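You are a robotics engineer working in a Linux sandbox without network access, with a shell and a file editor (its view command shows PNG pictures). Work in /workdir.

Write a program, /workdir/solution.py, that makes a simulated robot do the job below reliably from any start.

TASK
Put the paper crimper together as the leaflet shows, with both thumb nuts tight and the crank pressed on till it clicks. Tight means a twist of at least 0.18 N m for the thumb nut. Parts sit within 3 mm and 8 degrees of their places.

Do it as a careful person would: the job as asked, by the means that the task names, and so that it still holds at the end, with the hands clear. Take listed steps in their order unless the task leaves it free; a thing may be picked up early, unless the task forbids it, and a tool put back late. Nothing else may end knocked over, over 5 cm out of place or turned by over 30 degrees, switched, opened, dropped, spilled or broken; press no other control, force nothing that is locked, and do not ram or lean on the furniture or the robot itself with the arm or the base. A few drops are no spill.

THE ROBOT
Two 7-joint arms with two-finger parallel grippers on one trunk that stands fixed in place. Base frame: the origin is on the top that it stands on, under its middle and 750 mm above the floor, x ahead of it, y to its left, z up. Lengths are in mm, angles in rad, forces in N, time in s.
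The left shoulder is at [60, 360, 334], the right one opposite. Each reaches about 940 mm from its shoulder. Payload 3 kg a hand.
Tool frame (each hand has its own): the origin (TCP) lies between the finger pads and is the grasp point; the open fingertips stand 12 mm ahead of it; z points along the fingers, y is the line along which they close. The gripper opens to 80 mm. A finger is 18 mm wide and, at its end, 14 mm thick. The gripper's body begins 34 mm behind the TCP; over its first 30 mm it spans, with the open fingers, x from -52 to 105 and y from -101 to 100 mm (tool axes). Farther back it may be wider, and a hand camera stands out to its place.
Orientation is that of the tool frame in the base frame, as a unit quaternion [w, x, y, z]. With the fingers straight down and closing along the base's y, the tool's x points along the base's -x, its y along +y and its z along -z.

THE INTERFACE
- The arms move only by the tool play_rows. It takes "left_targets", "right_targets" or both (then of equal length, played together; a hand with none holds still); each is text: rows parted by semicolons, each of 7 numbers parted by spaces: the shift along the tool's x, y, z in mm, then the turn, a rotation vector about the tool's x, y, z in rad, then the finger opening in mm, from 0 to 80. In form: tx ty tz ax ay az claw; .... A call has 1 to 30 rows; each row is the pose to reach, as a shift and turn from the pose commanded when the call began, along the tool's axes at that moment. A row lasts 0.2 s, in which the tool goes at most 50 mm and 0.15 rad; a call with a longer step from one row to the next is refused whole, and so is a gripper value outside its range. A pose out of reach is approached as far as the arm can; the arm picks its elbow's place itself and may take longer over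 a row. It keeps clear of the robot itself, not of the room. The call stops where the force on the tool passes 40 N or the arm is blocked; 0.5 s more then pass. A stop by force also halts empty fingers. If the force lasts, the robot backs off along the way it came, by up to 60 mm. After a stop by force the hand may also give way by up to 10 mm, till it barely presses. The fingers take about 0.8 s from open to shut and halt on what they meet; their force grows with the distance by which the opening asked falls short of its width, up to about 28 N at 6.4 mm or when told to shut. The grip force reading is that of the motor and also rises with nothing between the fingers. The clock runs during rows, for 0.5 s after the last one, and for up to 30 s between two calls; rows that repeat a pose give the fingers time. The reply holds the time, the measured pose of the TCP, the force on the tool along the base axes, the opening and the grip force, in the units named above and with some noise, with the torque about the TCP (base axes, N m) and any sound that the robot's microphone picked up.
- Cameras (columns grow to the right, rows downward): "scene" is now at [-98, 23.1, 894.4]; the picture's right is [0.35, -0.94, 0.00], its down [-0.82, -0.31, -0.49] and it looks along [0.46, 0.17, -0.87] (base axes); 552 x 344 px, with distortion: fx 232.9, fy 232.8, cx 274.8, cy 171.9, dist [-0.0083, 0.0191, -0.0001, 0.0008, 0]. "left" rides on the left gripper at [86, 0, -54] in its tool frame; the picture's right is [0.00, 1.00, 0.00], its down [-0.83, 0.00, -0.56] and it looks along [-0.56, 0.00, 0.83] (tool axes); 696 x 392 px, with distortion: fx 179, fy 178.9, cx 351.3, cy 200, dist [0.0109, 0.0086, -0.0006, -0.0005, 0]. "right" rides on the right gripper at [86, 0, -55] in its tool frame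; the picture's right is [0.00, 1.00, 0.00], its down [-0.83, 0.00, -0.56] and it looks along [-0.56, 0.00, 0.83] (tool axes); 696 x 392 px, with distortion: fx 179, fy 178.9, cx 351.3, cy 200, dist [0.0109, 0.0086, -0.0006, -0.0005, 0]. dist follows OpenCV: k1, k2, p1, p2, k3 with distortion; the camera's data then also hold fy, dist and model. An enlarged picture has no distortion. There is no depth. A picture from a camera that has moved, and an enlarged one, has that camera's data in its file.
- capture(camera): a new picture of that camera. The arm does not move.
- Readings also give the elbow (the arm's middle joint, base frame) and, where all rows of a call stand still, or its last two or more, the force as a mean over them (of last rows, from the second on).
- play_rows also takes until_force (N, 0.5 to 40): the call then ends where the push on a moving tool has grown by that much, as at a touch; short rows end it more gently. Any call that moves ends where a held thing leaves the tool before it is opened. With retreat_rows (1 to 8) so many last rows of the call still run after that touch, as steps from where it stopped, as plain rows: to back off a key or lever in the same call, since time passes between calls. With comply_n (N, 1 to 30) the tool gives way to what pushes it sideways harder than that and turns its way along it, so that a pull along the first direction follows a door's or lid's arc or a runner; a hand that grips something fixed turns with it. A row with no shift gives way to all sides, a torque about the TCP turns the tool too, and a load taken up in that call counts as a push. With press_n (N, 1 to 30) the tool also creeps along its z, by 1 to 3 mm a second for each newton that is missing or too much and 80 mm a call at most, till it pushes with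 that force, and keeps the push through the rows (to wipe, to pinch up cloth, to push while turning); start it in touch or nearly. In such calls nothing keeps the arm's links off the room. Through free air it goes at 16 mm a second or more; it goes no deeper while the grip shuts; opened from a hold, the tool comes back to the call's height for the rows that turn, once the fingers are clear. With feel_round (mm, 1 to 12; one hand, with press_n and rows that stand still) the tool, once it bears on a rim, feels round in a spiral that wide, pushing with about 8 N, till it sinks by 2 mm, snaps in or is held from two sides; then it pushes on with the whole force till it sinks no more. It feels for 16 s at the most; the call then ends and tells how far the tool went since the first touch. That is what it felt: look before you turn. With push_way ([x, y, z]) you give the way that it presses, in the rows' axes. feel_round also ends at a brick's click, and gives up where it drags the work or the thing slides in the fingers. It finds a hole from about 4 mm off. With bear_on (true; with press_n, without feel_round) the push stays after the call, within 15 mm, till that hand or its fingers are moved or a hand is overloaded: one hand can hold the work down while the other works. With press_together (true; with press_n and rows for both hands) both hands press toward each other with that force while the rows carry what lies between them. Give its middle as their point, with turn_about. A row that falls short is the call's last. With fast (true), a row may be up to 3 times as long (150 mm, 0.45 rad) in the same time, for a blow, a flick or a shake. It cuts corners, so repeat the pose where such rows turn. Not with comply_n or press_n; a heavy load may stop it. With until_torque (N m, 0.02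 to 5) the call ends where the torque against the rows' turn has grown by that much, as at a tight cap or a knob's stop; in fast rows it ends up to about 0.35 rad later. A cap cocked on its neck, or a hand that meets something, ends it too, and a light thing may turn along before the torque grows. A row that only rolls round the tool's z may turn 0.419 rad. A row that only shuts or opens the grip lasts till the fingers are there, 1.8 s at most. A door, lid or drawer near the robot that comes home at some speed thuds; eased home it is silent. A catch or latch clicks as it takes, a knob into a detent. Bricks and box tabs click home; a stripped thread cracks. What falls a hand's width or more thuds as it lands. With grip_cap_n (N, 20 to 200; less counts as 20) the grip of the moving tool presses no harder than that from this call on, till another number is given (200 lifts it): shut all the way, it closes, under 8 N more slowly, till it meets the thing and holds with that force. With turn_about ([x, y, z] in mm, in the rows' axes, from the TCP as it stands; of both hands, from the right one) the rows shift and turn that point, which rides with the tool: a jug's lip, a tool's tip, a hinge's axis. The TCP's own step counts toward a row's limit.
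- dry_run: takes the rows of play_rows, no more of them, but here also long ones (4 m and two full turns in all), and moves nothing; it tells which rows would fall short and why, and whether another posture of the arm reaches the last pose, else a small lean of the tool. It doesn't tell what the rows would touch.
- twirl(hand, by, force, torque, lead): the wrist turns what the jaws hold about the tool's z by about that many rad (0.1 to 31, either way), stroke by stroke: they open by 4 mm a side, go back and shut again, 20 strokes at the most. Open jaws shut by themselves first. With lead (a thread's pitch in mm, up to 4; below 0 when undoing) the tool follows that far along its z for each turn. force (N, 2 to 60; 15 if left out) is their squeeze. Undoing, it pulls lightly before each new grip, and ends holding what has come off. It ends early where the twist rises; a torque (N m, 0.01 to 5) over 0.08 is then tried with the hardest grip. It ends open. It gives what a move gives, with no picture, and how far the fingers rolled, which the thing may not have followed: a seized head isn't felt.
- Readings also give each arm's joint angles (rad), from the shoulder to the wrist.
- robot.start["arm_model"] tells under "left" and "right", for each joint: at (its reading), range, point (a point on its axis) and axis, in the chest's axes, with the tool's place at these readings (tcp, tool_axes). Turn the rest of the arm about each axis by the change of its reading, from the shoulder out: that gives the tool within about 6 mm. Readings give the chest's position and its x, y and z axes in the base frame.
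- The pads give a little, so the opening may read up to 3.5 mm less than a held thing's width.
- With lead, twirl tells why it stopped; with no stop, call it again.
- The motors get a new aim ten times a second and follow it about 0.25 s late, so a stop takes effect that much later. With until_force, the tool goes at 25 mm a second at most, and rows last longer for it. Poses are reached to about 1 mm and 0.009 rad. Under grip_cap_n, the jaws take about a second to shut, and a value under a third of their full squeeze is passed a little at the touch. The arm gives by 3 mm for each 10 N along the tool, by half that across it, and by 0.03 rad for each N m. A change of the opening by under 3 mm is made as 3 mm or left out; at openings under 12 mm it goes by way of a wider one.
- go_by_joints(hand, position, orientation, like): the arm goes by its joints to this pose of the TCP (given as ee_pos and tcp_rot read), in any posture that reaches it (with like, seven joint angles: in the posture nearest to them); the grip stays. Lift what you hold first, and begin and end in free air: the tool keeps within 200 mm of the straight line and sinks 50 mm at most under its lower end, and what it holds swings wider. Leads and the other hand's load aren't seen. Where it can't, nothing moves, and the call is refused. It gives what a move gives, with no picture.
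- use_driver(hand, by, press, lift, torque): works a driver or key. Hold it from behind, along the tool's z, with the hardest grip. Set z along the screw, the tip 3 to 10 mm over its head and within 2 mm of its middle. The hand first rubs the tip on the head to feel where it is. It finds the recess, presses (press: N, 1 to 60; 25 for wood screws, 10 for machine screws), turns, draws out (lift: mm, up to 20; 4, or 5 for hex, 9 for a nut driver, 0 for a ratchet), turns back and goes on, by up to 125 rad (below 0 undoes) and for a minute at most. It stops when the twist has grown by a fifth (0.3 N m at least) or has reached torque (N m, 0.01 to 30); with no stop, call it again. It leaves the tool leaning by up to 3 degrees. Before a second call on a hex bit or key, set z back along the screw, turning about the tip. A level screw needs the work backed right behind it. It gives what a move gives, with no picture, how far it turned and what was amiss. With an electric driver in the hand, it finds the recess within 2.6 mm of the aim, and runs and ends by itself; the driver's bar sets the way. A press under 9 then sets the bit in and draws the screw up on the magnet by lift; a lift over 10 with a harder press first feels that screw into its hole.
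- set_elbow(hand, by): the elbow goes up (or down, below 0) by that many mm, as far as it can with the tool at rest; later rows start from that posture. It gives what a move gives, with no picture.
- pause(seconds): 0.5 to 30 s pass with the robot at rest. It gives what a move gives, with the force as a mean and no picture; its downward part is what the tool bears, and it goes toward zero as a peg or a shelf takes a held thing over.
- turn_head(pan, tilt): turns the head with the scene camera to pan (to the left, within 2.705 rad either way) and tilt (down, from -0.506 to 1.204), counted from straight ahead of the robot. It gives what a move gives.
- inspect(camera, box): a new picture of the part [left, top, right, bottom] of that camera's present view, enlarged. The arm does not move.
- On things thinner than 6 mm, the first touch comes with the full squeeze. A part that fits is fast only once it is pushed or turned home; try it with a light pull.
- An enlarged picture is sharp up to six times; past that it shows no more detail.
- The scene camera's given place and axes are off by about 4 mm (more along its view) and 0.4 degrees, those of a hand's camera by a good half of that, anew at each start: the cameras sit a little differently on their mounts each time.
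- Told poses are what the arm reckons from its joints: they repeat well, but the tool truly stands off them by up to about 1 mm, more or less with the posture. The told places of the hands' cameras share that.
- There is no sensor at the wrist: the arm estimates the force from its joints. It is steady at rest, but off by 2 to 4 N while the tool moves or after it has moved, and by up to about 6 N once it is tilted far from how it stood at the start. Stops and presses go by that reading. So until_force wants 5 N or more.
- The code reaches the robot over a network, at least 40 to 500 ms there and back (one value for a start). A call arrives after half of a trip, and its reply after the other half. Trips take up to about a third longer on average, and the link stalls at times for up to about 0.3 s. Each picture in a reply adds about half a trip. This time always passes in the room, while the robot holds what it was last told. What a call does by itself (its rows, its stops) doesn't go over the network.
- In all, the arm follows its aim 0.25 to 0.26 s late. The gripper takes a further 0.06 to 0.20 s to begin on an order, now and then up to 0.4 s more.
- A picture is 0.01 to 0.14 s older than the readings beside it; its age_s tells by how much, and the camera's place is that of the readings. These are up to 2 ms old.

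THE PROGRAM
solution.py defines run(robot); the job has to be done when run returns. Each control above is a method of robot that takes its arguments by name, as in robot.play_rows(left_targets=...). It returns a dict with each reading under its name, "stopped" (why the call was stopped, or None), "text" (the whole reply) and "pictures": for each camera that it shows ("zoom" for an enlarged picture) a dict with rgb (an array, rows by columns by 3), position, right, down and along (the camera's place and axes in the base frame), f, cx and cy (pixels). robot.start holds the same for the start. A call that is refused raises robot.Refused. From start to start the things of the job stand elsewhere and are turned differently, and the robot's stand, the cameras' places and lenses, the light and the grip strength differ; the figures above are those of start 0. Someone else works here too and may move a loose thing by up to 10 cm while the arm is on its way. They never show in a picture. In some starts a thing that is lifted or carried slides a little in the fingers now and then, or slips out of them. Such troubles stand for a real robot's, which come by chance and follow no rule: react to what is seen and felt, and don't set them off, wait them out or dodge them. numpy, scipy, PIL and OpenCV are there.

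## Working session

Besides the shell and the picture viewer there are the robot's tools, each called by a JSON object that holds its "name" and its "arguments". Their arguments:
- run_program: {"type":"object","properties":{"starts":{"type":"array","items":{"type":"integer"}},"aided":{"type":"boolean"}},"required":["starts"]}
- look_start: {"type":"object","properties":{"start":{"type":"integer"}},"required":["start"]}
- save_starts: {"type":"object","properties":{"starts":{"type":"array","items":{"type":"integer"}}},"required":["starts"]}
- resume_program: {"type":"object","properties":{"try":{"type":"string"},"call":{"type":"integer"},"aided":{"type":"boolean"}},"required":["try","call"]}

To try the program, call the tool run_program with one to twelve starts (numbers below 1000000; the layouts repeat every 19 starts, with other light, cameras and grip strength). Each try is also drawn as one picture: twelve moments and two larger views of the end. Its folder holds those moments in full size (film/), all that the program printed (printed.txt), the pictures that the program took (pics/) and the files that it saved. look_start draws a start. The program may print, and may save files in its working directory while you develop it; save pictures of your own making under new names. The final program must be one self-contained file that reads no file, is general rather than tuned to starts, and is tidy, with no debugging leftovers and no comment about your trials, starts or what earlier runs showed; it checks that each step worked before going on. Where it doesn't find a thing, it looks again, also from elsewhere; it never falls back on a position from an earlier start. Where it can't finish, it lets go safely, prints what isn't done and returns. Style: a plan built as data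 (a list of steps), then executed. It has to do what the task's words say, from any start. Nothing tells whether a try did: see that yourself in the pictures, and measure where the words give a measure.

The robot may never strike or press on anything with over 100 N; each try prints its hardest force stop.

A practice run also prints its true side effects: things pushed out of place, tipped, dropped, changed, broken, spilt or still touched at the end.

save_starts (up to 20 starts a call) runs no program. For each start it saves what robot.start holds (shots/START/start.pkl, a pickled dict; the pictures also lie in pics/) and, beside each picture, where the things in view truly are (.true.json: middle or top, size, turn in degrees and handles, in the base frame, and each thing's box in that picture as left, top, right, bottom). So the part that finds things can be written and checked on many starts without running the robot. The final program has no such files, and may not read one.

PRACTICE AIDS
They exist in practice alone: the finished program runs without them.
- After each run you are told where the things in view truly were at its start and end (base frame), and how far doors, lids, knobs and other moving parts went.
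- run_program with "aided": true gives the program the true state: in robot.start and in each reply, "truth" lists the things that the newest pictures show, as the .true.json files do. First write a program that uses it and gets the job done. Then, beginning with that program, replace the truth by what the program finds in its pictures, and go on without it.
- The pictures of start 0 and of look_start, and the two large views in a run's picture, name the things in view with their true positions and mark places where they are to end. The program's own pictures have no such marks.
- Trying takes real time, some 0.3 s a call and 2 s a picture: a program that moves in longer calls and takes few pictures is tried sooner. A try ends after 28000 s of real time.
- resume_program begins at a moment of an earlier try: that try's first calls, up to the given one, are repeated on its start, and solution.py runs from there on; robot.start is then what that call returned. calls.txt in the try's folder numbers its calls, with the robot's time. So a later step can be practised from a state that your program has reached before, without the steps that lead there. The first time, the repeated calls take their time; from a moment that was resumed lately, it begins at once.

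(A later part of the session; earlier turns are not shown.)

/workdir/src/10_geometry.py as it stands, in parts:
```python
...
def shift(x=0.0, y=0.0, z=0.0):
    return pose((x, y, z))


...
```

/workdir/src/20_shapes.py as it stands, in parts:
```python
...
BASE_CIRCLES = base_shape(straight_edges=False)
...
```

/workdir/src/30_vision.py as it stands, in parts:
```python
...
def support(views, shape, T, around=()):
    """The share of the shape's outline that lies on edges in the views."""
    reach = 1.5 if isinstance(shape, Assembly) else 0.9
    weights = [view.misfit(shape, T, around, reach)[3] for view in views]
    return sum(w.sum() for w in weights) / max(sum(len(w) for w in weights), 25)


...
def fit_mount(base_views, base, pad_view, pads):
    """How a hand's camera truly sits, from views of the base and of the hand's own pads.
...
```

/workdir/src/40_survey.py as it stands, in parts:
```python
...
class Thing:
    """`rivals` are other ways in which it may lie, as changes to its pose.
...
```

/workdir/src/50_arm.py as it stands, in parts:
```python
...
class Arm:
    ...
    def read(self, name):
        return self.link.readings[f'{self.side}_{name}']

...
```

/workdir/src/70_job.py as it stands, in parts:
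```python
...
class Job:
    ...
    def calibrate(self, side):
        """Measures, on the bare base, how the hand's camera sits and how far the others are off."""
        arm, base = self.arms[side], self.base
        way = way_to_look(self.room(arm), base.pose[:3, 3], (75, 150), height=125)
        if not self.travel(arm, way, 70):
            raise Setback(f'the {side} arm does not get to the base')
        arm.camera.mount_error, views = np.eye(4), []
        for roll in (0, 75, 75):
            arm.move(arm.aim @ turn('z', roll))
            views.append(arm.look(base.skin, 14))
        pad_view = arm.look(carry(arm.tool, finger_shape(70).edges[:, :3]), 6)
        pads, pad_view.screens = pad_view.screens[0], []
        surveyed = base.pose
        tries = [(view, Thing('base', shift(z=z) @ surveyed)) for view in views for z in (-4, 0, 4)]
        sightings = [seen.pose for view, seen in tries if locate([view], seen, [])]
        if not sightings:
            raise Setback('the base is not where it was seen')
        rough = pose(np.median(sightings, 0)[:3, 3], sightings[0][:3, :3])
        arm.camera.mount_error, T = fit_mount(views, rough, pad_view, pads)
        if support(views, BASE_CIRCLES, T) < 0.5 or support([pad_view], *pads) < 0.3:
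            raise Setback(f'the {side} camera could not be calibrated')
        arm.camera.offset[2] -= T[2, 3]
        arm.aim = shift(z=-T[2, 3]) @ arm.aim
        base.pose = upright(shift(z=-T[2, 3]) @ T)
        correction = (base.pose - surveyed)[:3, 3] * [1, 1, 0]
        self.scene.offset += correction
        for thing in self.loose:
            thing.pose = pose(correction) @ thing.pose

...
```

```bash
cd /workdir && python3 - <<'EOF'
s=open('src/70_job.py').read()
old=s[s.index("        tries = [(view, Thing('base', shift(z=z)"):s.index("        if support(views, BASE_CIRCLES, T) < 0.5")]
s=s.replace(old,"        arm.camera.mount_error, T = fit_mount(views, surveyed, pad_view, pads)\n")
open('src/70_job.py','w').write(s)
EOF
cat dev/t23.py; for r in 26 34 33 19 20 37; do echo == $r; grep "LOCATE\|SETBACK\|STOCK" runs/032_start$r/trace.txt | grep -v "_base " | cut -c1-250 | grep -A12 -m1 SETBACK; done
```

```text
# statistics of all LOCATE lines: support against error
import re,glob,numpy as np,collections,sys
R=collections.defaultdict(list)
for f in sorted(sum([glob.glob('runs/%s_*/trace.txt'%r) for r in sys.argv[1:]],[])):
    for l in open(f):
        m=re.match(r' LOCATE (o\d+_(\w+)) (True|False) .* lean ([\d.]+) .* sup ([\d.]+) mid \[(.*?)\] TRUE \[(.*?)\] yaw \S+ tilt (\S+)\s+(onbase)?',l)
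        if not m: continue
        mid=np.array(m.group(6).split(),float); tr=np.array(m.group(7).split(','),float)
        R[m.group(2)+('*' if m.group(9) else '')].append((m.group(3)=='True',float(m.group(5)),*(mid-tr),float(m.group(4)),float(m.group(8)),f.split('/')[1],m.group(1)))
for k,v in sorted(R.items()):
    ok=np.array([r[1:7] for r in v if r[0]])
    print('%-14s n %3d fail %d sup'%(k,len(v),len(v)-len(ok)),np.percentile(ok[:,0],[0,5,25,50,100]).round(2),'dz',np.percentile(ok[:,3],[5,50,95]).round(1),'dxy95 %.1f'%np.percentile(np.hypot(ok[:,1],ok[:,2]),95))
for k,v in sorted(R.items()):
    for r in v:
        if r[0] and k[-1]!='*' and k!='base' and (r[1]<0.56 or abs(r[5]-r[6])>4): print(r[7],r[8],'sup',r[1],'err',np.round(r[2:5],1),'lean',r[5],r[6])
== 26
 SETBACK the drive roller is not where it was seen
 STOCK o010_survey missing []
 LOCATE o011_drive_roller True [302.97 281.46   5.07] lean 0.0 yaw 7.4 moved [-0.24  0.05 -0.91] sup 0.83 mid [303.  281.5  36.7] TRUE [303.0, 280.0, 38.0] yaw -18.0 tilt 0  0.3s
 LOCATE o012_bridge True [360.71 245.19  16.63] lean 2.1 yaw 89.8 moved [ 0.41 -0.86 -1.2 ] sup 0.70 mid [360.6 245.1  20.6] TRUE [360.0, 245.0, 22.0] yaw -90.0 tilt 0  0.4s
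 SETBACK the drive roller is no longer in the hand
 STOCK o013_survey missing []
 LOCATE o014_drive_roller False [409.72 435.25  23.44] lean 90.0 yaw -148.4 moved [0. 0. 0.] sup 0.30 mid [393.1 462.1  23.5] TRUE [396.0, 463.0, 24.0] yaw 32.0 tilt 90  0.8s
 SETBACK the drive roller is not where it was seen
 STOCK o015_survey missing []
 LOCATE o016_drive_roller False [409.86 435.32  23.5 ] lean 90.0 yaw -147.9 moved [0. 0. 0.] sup 0.30 mid [393.1 462.1  23.5] TRUE [396.0, 463.0, 24.0] yaw 32.0 tilt 90  0.8s
 SETBACK the drive roller is not where it was seen
 STOCK o017_survey missing []
 LOCATE o018_drive_roller False [409.99 435.41  23.52] lean 90.1 yaw -147.5 moved [0. 0. 0.] sup 0.24 mid [393.2 462.2  23.5] TRUE [396.0, 463.0, 24.0] yaw 32.0 tilt 90  0.8s
== 34
 SETBACK the idler roller could not be approached
 STOCK o005_survey missing []
 LOCATE o006_idler_roller True [255.55 339.97   4.81] lean 12.4 yaw 21.0 moved [-1.01 -1.47  4.31] sup 0.88 mid [255.5 345.2  28.3] TRUE [256.0, 345.0, 28.0] yaw 21.0 tilt 12  0.4s
 LOCATE o010_idler_roller True [300.86  57.82  17.37] lean 0.0 yaw 40.3 moved [-0.12 -0.76  1.18] sup 0.80 mid [300.9  57.8  41.5] TRUE [301.0, 58.0, 41.0] yaw 15.0 tilt 0 onbase [-20.55  -0.15  17.28] lean 0.0 yaw 128.3 0.1s
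 LOCATE o011_drive_roller True [218.51 218.42   5.78] lean 0.0 yaw -6.2 moved [ 0.12  0.14 -0.06] sup 0.90 mid [218.5 218.4  37.4] TRUE [219.0, 219.0, 38.0] yaw -135.0 tilt 0  0.3s
 LOCATE o015_drive_roller True [302.97  16.28  17.39] lean 0.0 yaw 2.3 moved [0.09 0.27 1.23] sup 0.83 mid [303.   16.3  49. ] TRUE [303.0, 17.0, 49.0] yaw -178.0 tilt 0 onbase [21.03  0.1  17.33] lean 0.0 yaw 90.1 0.1s
 LOCATE o016_sleeve True [ 222.15 -243.75   -0.67] lean 7.3 yaw 68.8 moved [ 0.27  3.88 -0.32] sup 0.44 mid [ 221.2 -246.1   18.7] TRUE [222.0, -245.0, 26.0] yaw -170.0 tilt 0  0.3s
 SETBACK the fingers met something on their way
 STOCK o017_survey missing []
 LOCATE o018_sleeve True [ 215.13 -243.27   -3.54] lean 0.0 yaw -0.1 moved [-6.66  3.55 -3.2 ] sup 0.40 mid [ 215.1 -243.3   16. ] TRUE [222.0, -245.0, 26.0] yaw -170.0 tilt 0  0.3s
 LOCATE o019_sleeve True [ 212.16 -253.68   -3.84] lean 9.2 yaw -130.7 moved [ -2.97 -10.4   -0.29] sup 0.43 mid [ 214.2 -251.3   15.4] TRUE [222.0, -245.0, 26.0] yaw -170.0 tilt 0  0.2s
 LOCATE o020_sleeve True [ 210.74 -253.53   -2.76] lean 12.5 yaw -137.7 moved [-1.42  0.15  1.07] sup 0.42 mid [ 213.9 -250.7   16.3] TRUE [222.0, -245.0, 26.0] yaw -170.0 tilt 0  0.2s
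 LOCATE o021_sleeve False [ 210.74 -253.53   -2.76] lean 12.5 yaw -137.7 moved [0. 0. 0.] sup 0.21 mid [ 213.9 -250.7   16.3] TRUE [222.0, -245.0, 26.0] yaw -170.0 tilt 0  0.2s
== 33
 SETBACK the fingers did not close on the sleeve
 STOCK o022_survey missing []
 LOCATE o023_sleeve True [ 267.01 -333.62    8.24] lean 93.3 yaw 87.9 moved [ 4.42 -1.52 -5.71] sup 0.61 mid [ 267.7 -314.2    7.1] TRUE [267.0, -314.0, 8.0] yaw -2.0 tilt 90  0.3s
 LOCATE o024_crank True [ 273.98 -265.32   14.87] lean 91.3 yaw 175.4 moved [-0.66  1.14  4.14] sup 0.67 mid [ 258.9 -240.1   14.1] TRUE [258.0, -241.0, 15.0] yaw 175.0 tilt 90  0.4s
 LOCATE o028_sleeve True [301.33 -20.96  16.05] lean 0.0 yaw -104.9 moved [-0.42 -0.36  0.4 ] sup 0.66 mid [301.3 -21.   35.5] TRUE [301.0, -22.0, 36.0] yaw 53.0 tilt 180 onbase [65.36 -0.42 15.9 ] lean 0.0 yaw -15.0 0.1s
 LOCATE o029_bridge True [360.48 246.14  17.39] lean 0.0 yaw 90.0 moved [ 0.68  1.17 -0.42] sup 0.65 mid [360.5 246.1  21.4] TRUE [360.0, 245.0, 22.0] yaw -90.0 tilt 0  0.4s
 LOCATE o033_bridge True [300.78  42.69  55.17] lean 0.0 yaw 90.0 moved [-0.46 -0.16  0.57] sup 0.64 mid [300.8  42.7  59.2] TRUE [301.0, 43.0, 59.0] yaw -90.0 tilt 0 onbase [ 0.16 -0.46 55.07] lean 0.0 yaw 179.8 0.1s
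 LOCATE o034_thumb_nut True [ 380.27 -209.95    4.93] lean 0.0 yaw 0.3 moved [ 2.4  -1.31 -0.76] sup 0.67 mid [ 380.3 -209.9   12. ] TRUE [380.0, -211.0, 13.0] yaw -57.0 tilt 0  0.4s
 LOCATE o038_thumb_nut True [300.48 107.24  69.73] lean 0.0 yaw 135.6 moved [-0.14 -0.16 -0.85] sup 0.70 mid [300.5 107.2  76.8] TRUE [300.0, 106.0, 77.0] yaw 25.0 tilt 0 onbase [-64.84  -0.14  69.85] lean 0.0 yaw -134.7 0.1s
 LOCATE o040_thumb_nut True [300.65 106.9   69.28] lean 2.3 yaw 4.6 moved [-0.3  -0.42 -0.59] sup 0.68 mid [300.4 106.9  76.3] TRUE [300.0, 106.0, 77.0] yaw 25.0 tilt 0 onbase [-64.58  -0.3   69.25] lean 2.3 yaw 94.3 0.0s
 LOCATE o042_thumb_nut True [302.85 107.91  62.22] lean 0.0 yaw 2.5 moved [ 0.04 -0.21 -0.2 ] sup 0.63 mid [302.9 107.9  69.3] TRUE [303.0, 107.0, 70.0] yaw -7.0 tilt 0 onbase [-64.79   0.04  62.3 ] lean 0.0 yaw 94.3 0.1s
 LOCATE o043_thumb_nut True [ 224.74 -132.73    4.37] lean 0.0 yaw 0.0 moved [ 2.44 -2.52 -1.38] sup 0.73 mid [ 224.7 -132.7   11.4] TRUE [224.0, -133.0, 13.0] yaw -105.0 tilt 0  0.4s
 LOCATE o047_thumb_nut True [298.57 -20.6   69.68] lean 0.0 yaw -77.7 moved [ 0.87 -0.17 -1.08] sup 0.71 mid [298.6 -20.6  76.7] TRUE [298.0, -21.0, 77.0] yaw -101.0 tilt 0 onbase [65.13  0.87 69.62] lean 0.0 yaw 14.7 0.1s
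== 19
 SETBACK the drive roller is not where it was seen
 STOCK o010_survey missing []
 LOCATE o011_drive_roller True [203.57 308.56   5.44] lean 0.0 yaw -1.2 moved [-1.47  0.89 -0.43] sup 0.72 mid [203.6 308.6  37. ] TRUE [205.0, 308.0, 38.0] yaw -1.0 tilt 0  0.3s
 LOCATE o012_bridge True [309.71 294.47  17.84] lean 0.0 yaw 89.8 moved [0.3  0.38 0.03] sup 0.69 mid [309.7 294.5  21.8] TRUE [310.0, 295.0, 22.0] yaw -90.0 tilt 0  0.4s
 LOCATE o016_drive_roller True [252.73  62.92  16.99] lean 0.0 yaw 0.7 moved [-0.3  -0.45  0.77] sup 0.86 mid [252.7  62.9  48.6] TRUE [254.0, 63.0, 49.0] yaw -50.0 tilt 0 onbase [21.74 -0.31 16.87] lean 0.0 yaw 90.3 0.1s
 LOCATE o017_sleeve True [211.1  -28.85   5.87] lean 0.0 yaw 0.0 moved [4.16 0.61 0.11] sup 0.69 mid [211.1 -28.8  25.4] TRUE [212.0, -29.0, 26.0] yaw 135.0 tilt 0  0.1s
 LOCATE o018_sleeve True [223.02 -71.36   5.84] lean 0.0 yaw 0.0 moved [ 4.22 -2.48  0.12] sup 0.75 mid [223.  -71.4  25.3] TRUE [224.0, -71.0, 26.0] yaw -101.0 tilt 0  0.1s
 LOCATE o022_sleeve True [252.34 148.25  15.78] lean 0.0 yaw 105.5 moved [ 0.11 -0.28  0.22] sup 0.70 mid [252.3 148.2  35.3] TRUE [253.0, 148.0, 36.0] yaw 129.0 tilt 0 onbase [-64.72   0.1   15.72] lean 0.0 yaw -165.0 0.1s
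 LOCATE o023_sleeve True [224.08 -70.5    5.56] lean 0.0 yaw 0.0 moved [ 1.07  0.86 -0.28] sup 0.85 mid [224.1 -70.5  25.1] TRUE [224.0, -71.0, 26.0] yaw -101.0 tilt 0  0.0s
 LOCATE o024_crank True [304.33 -83.87  15.55] lean 92.8 yaw -110.5 moved [ 2.8  -1.12 -0.45] sup 0.68 mid [275.9 -91.5  14.4] TRUE [275.0, -92.0, 15.0] yaw -111.0 tilt 90  0.5s
 LOCATE o028_sleeve True [253.5   20.57  15.54] lean 0.0 yaw -104.3 moved [-0.86  0.44  0.12] sup 0.78 mid [253.5  20.6  35. ] TRUE [254.0, 20.0, 36.0] yaw -53.0 tilt 0 onbase [64.55 -0.86 15.62] lean 0.0 yaw -15.0 0.1s
 LOCATE o029_bridge True [308.89 295.25  17.65] lean 0.0 yaw 89.7 moved [-0.82  0.78 -0.18] sup 0.63 mid [308.9 295.2  21.7] TRUE [310.0, 295.0, 22.0] yaw -90.0 tilt 0  0.0s
 LOCATE o033_bridge True [252.35  84.14  55.54] lean 0.0 yaw 90.4 moved [-0.4  -0.09  0.94] sup 0.65 mid [252.4  84.1  59.5] TRUE [254.0, 84.0, 59.0] yaw -89.0 tilt 0 onbase [ 0.09 -0.4  55.44] lean 0.0 yaw -179.9 0.1s
== 20
 SETBACK the thumb nut is no longer in the hand
 STOCK o034_survey missing []
 LOCATE o035_thumb_nut True [ 247.19 -183.89    4.41] lean 0.0 yaw -0.0 moved [-2.12  1.42 -5.33] sup 0.75 mid [ 247.2 -183.9   11.5] TRUE [248.0, -182.0, 13.0] yaw 157.0 tilt 0  0.4s
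 LOCATE o036_crank True [ 310.44 -241.59   15.26] lean 84.3 yaw -112.6 moved [ 1.03  0.67 -1.78] sup 0.58 mid [ 281.8 -248.3   13.4] TRUE [282.0, -246.0, 13.0] yaw -113.0 tilt 82  0.4s
 SETBACK the fingers did not close on the thumb nut
 STOCK o037_survey missing []
 LOCATE o038_thumb_nut True [ 340.92 -147.67    4.44] lean 2.2 yaw -51.2 moved [-1.75  2.45 -5.48] sup 0.70 mid [ 340.7 -147.5   11.5] TRUE [341.0, -147.0, 13.0] yaw 174.0 tilt 0  0.3s
 LOCATE o042_thumb_nut True [304.83 106.53  69.38] lean 0.0 yaw -174.6 moved [-0.99  0.01 -1.3 ] sup 0.72 mid [304.8 106.5  76.4] TRUE [305.0, 107.0, 77.0] yaw -174.0 tilt 0 onbase [-65.1   -0.98  69.4 ] lean 0.0 yaw -90.1 0.1s
 LOCATE o044_thumb_nut True [305.41 106.32  69.42] lean 2.1 yaw -15.7 moved [-0.42 -0.61  0.01] sup 0.70 mid [305.2 106.4  76.5] TRUE [305.0, 107.0, 77.0] yaw -174.0 tilt 0 onbase [-64.43  -0.48  69.42] lean 2.1 yaw 68.7 0.0s
 LOCATE o046_thumb_nut True [305.89 104.72  62.24] lean 2.5 yaw -15.7 moved [-0.   -0.27 -0.22] sup 0.63 mid [305.6 104.8  69.3] TRUE [305.0, 106.0, 70.0] yaw 149.0 tilt 0 onbase [-64.73  -0.03  62.28] lean 2.5 yaw 69.0 0.1s
 LOCATE o047_thumb_nut True [ 348.64 -255.61    2.24] lean 25.3 yaw 78.6 moved [ 0.47  0.29 -1.56] sup 0.76 mid [ 348.  -258.6    8.6] TRUE [349.0, -257.0, 9.0] yaw -172.0 tilt 25  0.4s
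 LOCATE o048_crank True [ 309.58 -240.62   14.44] lean 83.1 yaw -112.6 moved [ 0.12  1.73 -2.41] sup 0.60 mid [ 281.  -247.4   12.9] TRUE [282.0, -246.0, 13.0] yaw -113.0 tilt 82  0.5s
 LOCATE o052_thumb_nut True [316.83 -23.18  69.57] lean 0.0 yaw -129.6 moved [ 0.16 -0.17 -0.85] sup 0.71 mid [316.8 -23.2  76.6] TRUE [318.0, -22.0, 77.0] yaw 162.0 tilt 0 onbase [65.19  0.14 69.85] lean 0.0 yaw -44.8 0.1s
== 37
 SETBACK the left arm finds no way
```

```bash
cd /workdir && grep -n -B14 -A3 "fingers did not close" runs/032_start20/trace.txt | cut -c1-330; echo; grep -n -B16 -A3 "fingers did not close" runs/032_start33/trace.txt | cut -c1-330
```

```text
262-   244 t339 go_b like=[-0.6, -0.6, 0.0, 2.42, 0.0, 1.32, 0.0] positio=[365.79, 569.33, 418.83] -> l [366.4, 569.0, 418.9] F [-0.9, -1.3, 1.4] Tz 0.04 w 0.0 
263-   245 t341 play left_ta=2 rows ..0 0 0 0 0 0 70 -> l [366.2, 569.3, 418.8] F [-0.9, -1.3, 1.4] Tz 0.04 w 70.3 
264-   246 t344 go_b like=[1.24, 0.41, -0.0, 2.13, 0.0, 0.61, 0.19] positio=[246.53, -184.26, 115.36] -> l [246.2, -184.3, 115.1] F [-0.6, 0.1, 1.7] Tz 0.06 w 70.3 
265-   247 t346 play left_ta=3 rows ..0 0 0 0 0 1.22 70 -> l [246.8, -184.1, 115.2] F [-1.1, -1.1, 0.6] Tz 0.08 w 70.3 
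266-   249 t347 play left_ta=3 rows ..0 0 0 0 0 -1.23 70 -> l [246.2, -184.4, 115.0] F [-0.6, -0.2, 1.2] Tz 0.14 w 70.3 
267- LOCATE o035_thumb_nut True [ 247.19 -183.89    4.41] lean 0.0 yaw -0.0 moved [-2.12  1.42 -5.33] sup 0.75 mid [ 247.2 -183.9   11.5] TRUE [248.0, -182.0, 13.0] yaw 157.0 tilt 0  0.4s
268- LOCATE o036_crank True [ 310.44 -241.59   15.26] lean 84.3 yaw -112.6 moved [ 1.03  0.67 -1.78] sup 0.58 mid [ 281.8 -248.3   13.4] TRUE [282.0, -246.0, 13.0] yaw -113.0 tilt 82  0.4s
269- GRASP thumb nut ('left', 'grip', [0], 'w', 27, 'cant', 0, 'cost 1.0', 'direct', True, '[ 247.19 -183.89   21.41]', '[-0.  0. -1.]') 0.4s
270-   251 t350 play left_ta=2 rows ..0 0 0 0 0 0 34 -> l [246.3, -184.4, 114.9] F [-0.3, -0.5, 1.5] Tz 0.14 w 34.3 
271-   252 t352 go_b like=[1.25, 0.41, -0.01, 2.13, 0.01, 0.61, -0.86] positio=[247.19, -183.89, 115.65] -> l [247.2, -183.8, 115.3] F [-0.3, 1.0, 0.9] Tz 0.31 w 34.3 
272-   254 dry_run 
273-   255 t354 play left_ta=1 rows ..-0 -0 40 -0 -0 -0 34 -> l [247.5, -183.6, 75.8] F [-2.1, -0.3, 0.4] Tz 0.19 w 34.3 
274-   256 t357 play left_ta=13 rows ..0 0 55 -0 0 -0 34 until_f=10 -> l [247.4, -184.2, 20.4] F [-0.8, -0.4, 0.7] Tz 0.11 w 34.3 
275-   257 t358 play left_ta=2 rows ..0 0 0 0 0 0 0 -> l [247.3, -184.1, 20.3] F [-0.8, -0.4, 0.8] Tz 0.09 w 0.0 
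276: SETBACK the fingers did not close on the thumb nut
277-   258 t360 play left_ta=3 rows ..0 0 -25 -0 0 -0 0 -> l [247.1, -183.9, 45.8] F [-1.3, -1.4, -1.6] Tz 0.08 w 0.0 
278-   259 t361 play left_ta=3 rows ..0 -0 -67.09 0 0 -0 0 -> l [246.9, -183.6, 112.0] F [-1.4, -2.4, 0.3] Tz 0.09 w 0.0 
279-   260 t364 go_b like=[-0.05, -0.6, 0.0, 2.42, 0.0, 1.32, -0.34] positio=[430.13, 377.29, 418.83] -> l [429.9, 377.7, 419.4] F [-1.0, 0.6, -0.1] Tz -0.02 w 0.0 

146-   139 t207 go_b like=[-0.9, -0.6, 0.0, 2.42, 0.0, 1.32, 0.0] positio=[290.17, -650.17, 418.87] -> r [289.5, -650.2, 418.6] F [1.3, 1.9, -0.3] Tz 0.11 w 25.3 
147-   140 t210 go_b like=[-2.55, -0.2, 0.0, 2.15, 0.0, 1.6, 0.0] positio=[-275.41, -585.1, 368.73] -> r [-275.9, -584.3, 368.8] F [1.4, 1.5, -0.6] Tz -0.07 w 25.3 
148-   141 t214 go_b like=[-0.6, -0.6, 0.0, 2.42, 0.0, 1.32, 0.0] positio=[365.65, 569.23, 418.75] -> l [366.2, 568.8, 419.2] F [-1.6, 1.2, 3.0] Tz -0.01 w 70.0 
149-   142 t216 go_b like=[-0.23, -0.6, 0.0, 2.42, 0.0, 1.32, 0.14] positio=[420.22, 446.08, 418.75] -> l [420.3, 446.2, 419.1] F [-1.4, 1.0, -0.3] Tz 0.11 w 70.0 
150-   143 t220 go_b like=[1.18, 0.7, -0.0, 1.63, 0.0, 0.81, 0.66] positio=[322.98, -277.84, 108.03] -> l [322.8, -277.9, 107.8] F [-1.2, 0.8, 3.1] Tz 0.17 w 70.0 
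151-   144 t221 play left_ta=3 rows ..0 0 0 0 0 1.22 70 -> l [322.5, -278.1, 108.0] F [0.4, 1.3, 0.6] Tz 0.1 w 70.0 
152-   146 t223 play left_ta=3 rows ..0 0 0 0 0 -1.22 70 -> l [323.1, -277.6, 107.9] F [0.4, 0.0, 2.9] Tz 0.05 w 70.0 
153- LOCATE o020_sleeve True [ 324.96 -299.43    8.69] lean 93.9 yaw 88.8 moved [ 2.68 -2.11 -0.9 ] sup 0.53 mid [ 325.4 -280.     7.3] TRUE [325.0, -280.0, 8.0] yaw -1.0 tilt 90  0.7s
154- LOCATE o021_crank True [ 273.4  -265.69   15.19] lean 93.1 yaw 175.0 moved [-1.16  0.91  4.18] sup 0.69 mid [ 258.4 -240.4   14. ] TRUE [258.0, -241.0, 15.0] yaw 175.0 tilt 90  0.4s
155- GRASP sleeve ('left', 'grip', [4], 'w', 18, 'cant', 0, 'cost 3.1', 'direct', True, '[ 325.57 -270.43   16.37]', '[-0.01 -0.27 -0.96]') 3.5s
156-   148 t230 play left_ta=2 rows ..0 0 0 0 0 0 25 -> l [322.9, -277.7, 107.7] F [1.0, -0.2, 1.1] Tz 0.1 w 24.8 
157-   149 t232 go_b like=[1.13, 0.57, 0.03, 1.97, 0.28, 0.37, -0.69] positio=[326.11, -244.34, 106.69] -> l [326.0, -244.0, 106.0] F [-0.2, -0.2, 1.0] Tz 0.23 w 24.8 
158-   151 dry_run 
159-   152 t234 play left_ta=1 rows ..-0 0 40 0 0 -0 25 -> l [325.9, -255.5, 68.3] F [0.5, 0.3, -0.3] Tz 0.08 w 24.8 
160-   153 t238 play left_ta=13 rows ..-0 0 55 -0 0 -0 25 until_f=10 -> l [325.7, -270.0, 15.8] F [0.2, 0.6, 1.6] Tz 0.31 w 24.8 
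161-   154 t239 play left_ta=2 rows ..0 0 0 0 0 0 0 -> l [325.6, -269.9, 15.4] F [-0.8, -0.3, 2.1] Tz 0.3 w 0.0 
162: SETBACK the fingers did not close on the sleeve
163-   155 t241 play left_ta=3 rows ..0 0 -25 0 0 0 0 -> l [326.2, -263.6, 39.6] F [1.6, 0.7, -1.6] Tz 0.1 w 0.0 
164-   156 t242 play left_ta=3 rows ..-20.59 0 -72.08 0 0 0 0 -> l [325.1, -263.4, 113.8] F [0.8, 0.4, 1.5] Tz 0.12 w 0.0 
165-   157 t243 go_b like=[1.16, 0.38, 0.03, 1.94, 0.18, 0.58, -0.54] positio=[300.0, -263.17, 218.98] -> l [299.8, -263.6, 219.7] F [3.0, 0.1, -1.1] Tz 0.12 w 0.0 
```

```bash
cd /workdir && grep -n -B24 -m1 "could not be approached" runs/032_start34/trace.txt | cut -c1-300; echo; grep -n -B12 -A3 -m1 "finds no way" runs/032_start37/trace.txt | cut -c1-300
```

```text
48- LOCATE o004_idler_roller True [255.7  339.48   4.94] lean 12.4 yaw 125.0 moved [-0.87 -1.92  4.45] sup 0.91 mid [255.6 344.6  28.5] TRUE [256.0, 345.0, 28.0] yaw 21.0 tilt 12  0.3s
49- GRASP idler roller ('right', 'grip', [0], 'w', 46, 'cant', 0, 'cost 0.7', 'direct', True, '[255.51 346.75  38.16]', '[ 0.01 -0.21 -0.98]') 0.3s
50-   44 t68 play right_t=2 rows ..0 0 0 0 0 0 53 -> r [256.5, 346.6, 122.8] F [0.6, 0.0, 1.2] Tz -0.05 w 53.1 
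51-   refused go_by_joints {'hand': 'right', 'like': [1.21, 1.12, 0.25, 0.8, -0.28, 1.46, -2.56], 'position': [254.98, 367.07, 129.79]} go_by_joints was refused: it found no way there; nothing moved
52-   45 t72 play right_t=9 rows ..-23.73 -0.52 -1.79 -0.1 0.06 -0.97 53 -> r [244.7, 367.2, 125.4] F [-0.8, 0.3, -0.6] Tz -0.05 w 53.1 
53-   46 t74 play right_t=9 rows ..9.67 0.18 -6.2 -0.1 -0.04 -0.9 53 -> r [246.0, 369.0, 126.0] F [-0.8, -1.2, 0.6] Tz -0.16 w 53.1 ['right hand out of reach, approached as far as the arm can: row 3 (row 3: the arm would meet the other arm; short by 1.0 mm and 0.105 rad)']
54- GRASP idler roller ('right', 'grip', [6], 'w', 46, 'cant', 0, 'cost 1.1', 'direct', True, '[256.29 346.32  41.71]', '[-0.17  0.05 -0.98]') 0.5s
55-   refused go_by_joints {'hand': 'right', 'like': [0.85, 1.2, 1.15, 0.87, -1.02, 1.65, -1.66], 'position': [250.0, 369.35, 218.83]} go_by_joints was refused: it found no way there; nothing moved
56-   47 t76 play right_t=3 rows ..2.35 12.72 -93.19 -0 0 0 53 -> r [246.7, 369.3, 169.7] F [0.9, -0.5, 0.5] Tz -0.12 w 53.1 ['right hand out of reach, approached as far as the arm can: row 2 (row 2: the arm would meet the other arm; short by 20.0 mm and 0.0 rad)']
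57- GRASP idler roller ('right', 'grip', [6], 'w', 46, 'cant', 0, 'cost 1.1', 'direct', True, '[256.72 346.78  41.61]', '[-0.26 -0.05 -0.96]') 0.5s
58-   refused go_by_joints {'hand': 'right', 'like': [1.14, 1.21, 0.62, 0.46, -0.52, 1.87, -1.82], 'position': [249.86, 343.84, 218.75]} go_by_joints was refused: it found no way there; nothing moved
59-   48 t77 play right_t=5 rows ..-1.57 32.55 -46.02 -0.14 -0.13 0.06 53 -> r [245.7, 364.8, 162.7] F [-1.0, -0.4, 0.9] Tz -0.05 w 53.1 ['right hand out of reach, approached as far as the arm can: row 1 (row 1: the arm would meet the other arm; short by 18.0 mm and 0.07 rad)']
60- GRASP idler roller ('right', 'grip', [1], 'w', 46, 'cant', 10, 'cost 1.1', 'direct', True, '[255.51 346.75  38.16]', '[-0.06 -0.05 -1.  ]') 0.6s
61-   refused go_by_joints {'hand': 'right', 'like': [1.02, 1.2, 0.94, 0.65, -0.86, 1.73, -1.97], 'position': [250.0, 368.5, 218.83]} go_by_joints was refused: it found no way there; nothing moved
62-   49 t79 play right_t=3 rows ..3 7.11 -57.06 -0.02 0 -0.2 53 -> r [245.8, 364.8, 162.7] F [-1.0, -0.4, 0.9] Tz -0.05 w 53.1 ['right hand out of reach, approached as far as the arm can: row 1 (row 1: the arm would meet the other arm; short by 7.0 mm and 0.105 rad)']
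63- GRASP idler roller ('right', 'grip', [12], 'w', 46, 'cant', 0, 'cost 1.3', 'direct', True, '[257.85 346.35  42.71]', '[-0.39  0.03 -0.92]') 1.0s
64-   refused go_by_joints {'hand': 'right', 'like': [1.13, 1.17, 0.53, 0.52, -0.37, 1.85, -1.87], 'position': [249.47, 337.81, 218.23]} go_by_joints was refused: it found no way there; nothing moved
65-   50 t81 play right_t=5 rows ..-2.18 36.75 -51 -0.11 -0.19 0.02 53 -> r [245.8, 364.8, 162.7] F [-0.9, -0.4, 0.7] Tz -0.05 w 53.1 ['right hand out of reach, approached as far as the arm can: row 1 (row 1: the arm would meet the other arm; short by 25.0 mm and 0.105 rad)']
66- GRASP idler roller ('right', 'grip', [12], 'w', 46, 'cant', 0, 'cost 1.3', 'direct', True, '[257.02 345.48  42.89]', '[-0.25  0.18 -0.95]') 0.9s
67-   refused go_by_joints {'hand': 'right', 'like': [0.89, 1.23, 1.17, 0.78, -1.04, 1.72, -1.69], 'position': [250.0, 365.17, 222.37]} go_by_joints was refused: it found no way there; nothing moved
68-   51 t83 play right_t=2 rows ..2.3 10.95 -59.94 0 0 0 53 -> r [245.8, 364.8, 162.7] F [-0.9, -0.4, 0.8] Tz -0.05 w 53.1 ['right hand out of reach, approached as far as the arm can: row 1 (row 1: the arm would meet the other arm; short by 33.0 mm and 0.017 rad)']
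69- GRASP idler roller ('right', 'grip', [18], 'w', 48, 'cant', 0, 'cost 1.8', 'direct', True, '[256.72 343.36  36.89]', '[-0.19  0.32 -0.93]') 1.5s
70-   refused go_by_joints {'hand': 'right', 'like': [0.89, 1.23, 1.17, 0.78, -1.04, 1.72, -1.69], 'position': [250.0, 365.17, 222.37]} go_by_joints was refused: it found no way there; nothing moved
71-   52 t86 play right_t=2 rows ..2.3 10.95 -59.94 0 0 0 53 -> r [245.8, 364.8, 162.7] F [-0.9, -0.3, 0.8] Tz -0.05 w 53.1 ['right hand out of reach, approached as far as the arm can: row 1 (row 1: the arm would meet the other arm; short by 33.0 mm and 0.017 rad)']
72: SETBACK the idler roller could not be approached

521-   507 t698 play left_ta=1 rows ..0 0 0 0 0 -0.03 0 -> l [309.7, 64.5, 77.5] F [0.5, -0.4, 1.2] Tz -0.13 w 25.5 
522-   508 t699 play left_ta=1 rows ..0 0 0 0 0 -0.03 0 -> l [309.7, 64.5, 77.5] F [-1.4, 1.4, 3.1] Tz -0.11 w 25.5 
523-   509 t700 play left_ta=1 rows ..0 0 0 0 0 -0.03 0 -> l [309.7, 64.5, 77.5] F [0.2, -0.8, 0.6] Tz -0.02 w 25.5 
524-   510 t701 play left_ta=1 rows ..0 0 0 0 0 -0.03 0 -> l [309.7, 64.5, 77.5] F [-1.1, 0.3, 1.0] Tz 0.04 w 25.5 
525-   511 t701 play left_ta=1 rows ..0 0 0 0 0 -0.03 0 -> l [309.7, 64.5, 77.5] F [0.3, 0.7, 0.6] Tz -0.02 w 25.5 
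526-   512 t702 play left_ta=1 rows ..0 0 0 0 0 -0.03 0 -> l [309.7, 64.5, 77.5] F [-0.6, 0.7, 1.1] Tz 0.1 w 25.5 
527-   513 t703 play left_ta=1 rows ..0 0 0 0 0 -0.03 0 -> l [309.7, 64.5, 77.6] F [-0.2, 0.3, 0.3] Tz 0.17 w 25.5 
528-   514 t704 play left_ta=1 rows ..0 0 0 0 0 -0.03 0 -> l [309.7, 64.5, 77.6] F [0.1, 0.7, -0.5] Tz 0.05 w 25.5 
529-   515 t705 play left_ta=2 rows ..0 0 0 0 0 0 34.5 -> l [309.7, 64.5, 77.5] F [-0.1, 0.6, -0.6] Tz 0.15 w 34.6 
530-   516 t706 play left_ta=3 rows ..0 0 -25 0 -0 0 34.5 -> l [309.9, 64.3, 102.9] F [-0.9, 0.4, -0.7] Tz 0.07 w 34.6 
531-   517 t707 play left_ta=1 rows ..-0 -0 -9.72 0 -0 0 34.5 -> l [309.6, 64.5, 112.5] F [0.2, 0.0, -1.2] Tz 0.15 w 34.6 
532- BREAKAWAY -65.0 [np.float64(0.49), np.float64(0.33), np.float64(0.25), np.float64(0.38), np.float64(0.28), np.float64(0.37), np.float64(0.24), np.float64(0.22), np.float64(0.13), np.float64(0.07), np.float64(0.13), np.float64(0.01), np.float64(-0.06), np.float64(0.06)]
533: SETBACK the left arm finds no way
534-Traceback (most recent call last):
535-  File "solution.py", line 2015, in run
536-    if BREAKAWAY: _breakaway(_T['job'])
```

```bash
cd /workdir && grep "LOCATE" runs/032_start19/trace.txt | tail -9 | cut -c1-220; python3 - <<'EOF'
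import cv2,numpy as np,glob
fs=['runs/032_start26/o014_drive_roller.jpg','runs/032_start34/o016_sleeve.jpg',glob.glob('runs/032_start19/o047*.jpg')[0]]
cv2.imwrite('dev/out.jpg',np.vstack([cv2.imread(f) for f in fs]))
EOF
```

```text
 LOCATE o045_crank True [302.05 -84.72  15.02] lean 90.8 yaw -110.8 moved [-2.27 -0.85 -0.53] sup 0.71 mid [273.6 -92.2  14.3] TRUE [275.0, -92.0, 15.0] yaw -111.0 tilt 90  0.0s
 LOCATE o047_thumb_nut False [304.09  -9.88  13.88] lean 87.3 yaw 130.8 moved [0. 0. 0.] sup 0.29 mid [299.6  -4.5  14.2] TRUE [302.0, -5.0, 15.0] yaw 16.0 tilt 121  1.2s
 LOCATE o049_thumb_nut False [304.07  -9.89  13.9 ] lean 87.4 yaw 130.9 moved [0. 0. 0.] sup 0.29 mid [299.6  -4.5  14.2] TRUE [302.0, -5.0, 15.0] yaw 16.0 tilt 121  1.3s
 LOCATE o051_thumb_nut True [306.94  -9.39  12.86] lean 91.3 yaw 131.8 moved [ 2.96  0.48 -1.03] sup 0.43 mid [302.2  -4.1  12.7] TRUE [302.0, -5.0, 15.0] yaw 16.0 tilt 121  1.1s
 LOCATE o052_thumb_nut False [306.94  -9.39  12.86] lean 91.3 yaw 131.8 moved [0. 0. 0.] sup 0.31 mid [302.2  -4.1  12.7] TRUE [302.0, -5.0, 15.0] yaw 16.0 tilt 121  0.3s
 LOCATE o054_thumb_nut True [306.94  -9.72  12.8 ] lean 91.2 yaw 131.9 moved [ 2.87  0.15 -1.11] sup 0.42 mid [302.2  -4.5  12.7] TRUE [302.0, -5.0, 15.0] yaw 16.0 tilt 121  1.4s
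 LOCATE o055_thumb_nut False [326.94  -9.72  12.8 ] lean 91.2 yaw 131.9 moved [0. 0. 0.] sup 0.16 mid [322.2  -4.5  12.7] TRUE [313.0, 0.0, 7.0] yaw 7.0 tilt 180  0.2s
 LOCATE o056_base True [252.46  83.87   0.04] lean 0.0 yaw -89.7 moved [ 0.19 -0.85  0.04] sup 0.69 mid [252.5  83.9  37.8] TRUE [254.0, 84.0, 38.0] yaw -89.0 tilt 0  0.1s
 LOCATE o057_thumb_nut True [252.06 148.39  62.21] lean 2.9 yaw -24.5 moved [-0.02 -0.48 -0.27] sup 0.62 mid [251.7 148.5  69.3] TRUE [253.0, 148.0, 70.0] yaw 21.0 tilt 0 onbase [-64.52  -0.02  62.17] lean 2.9 yaw 65.1 0
```

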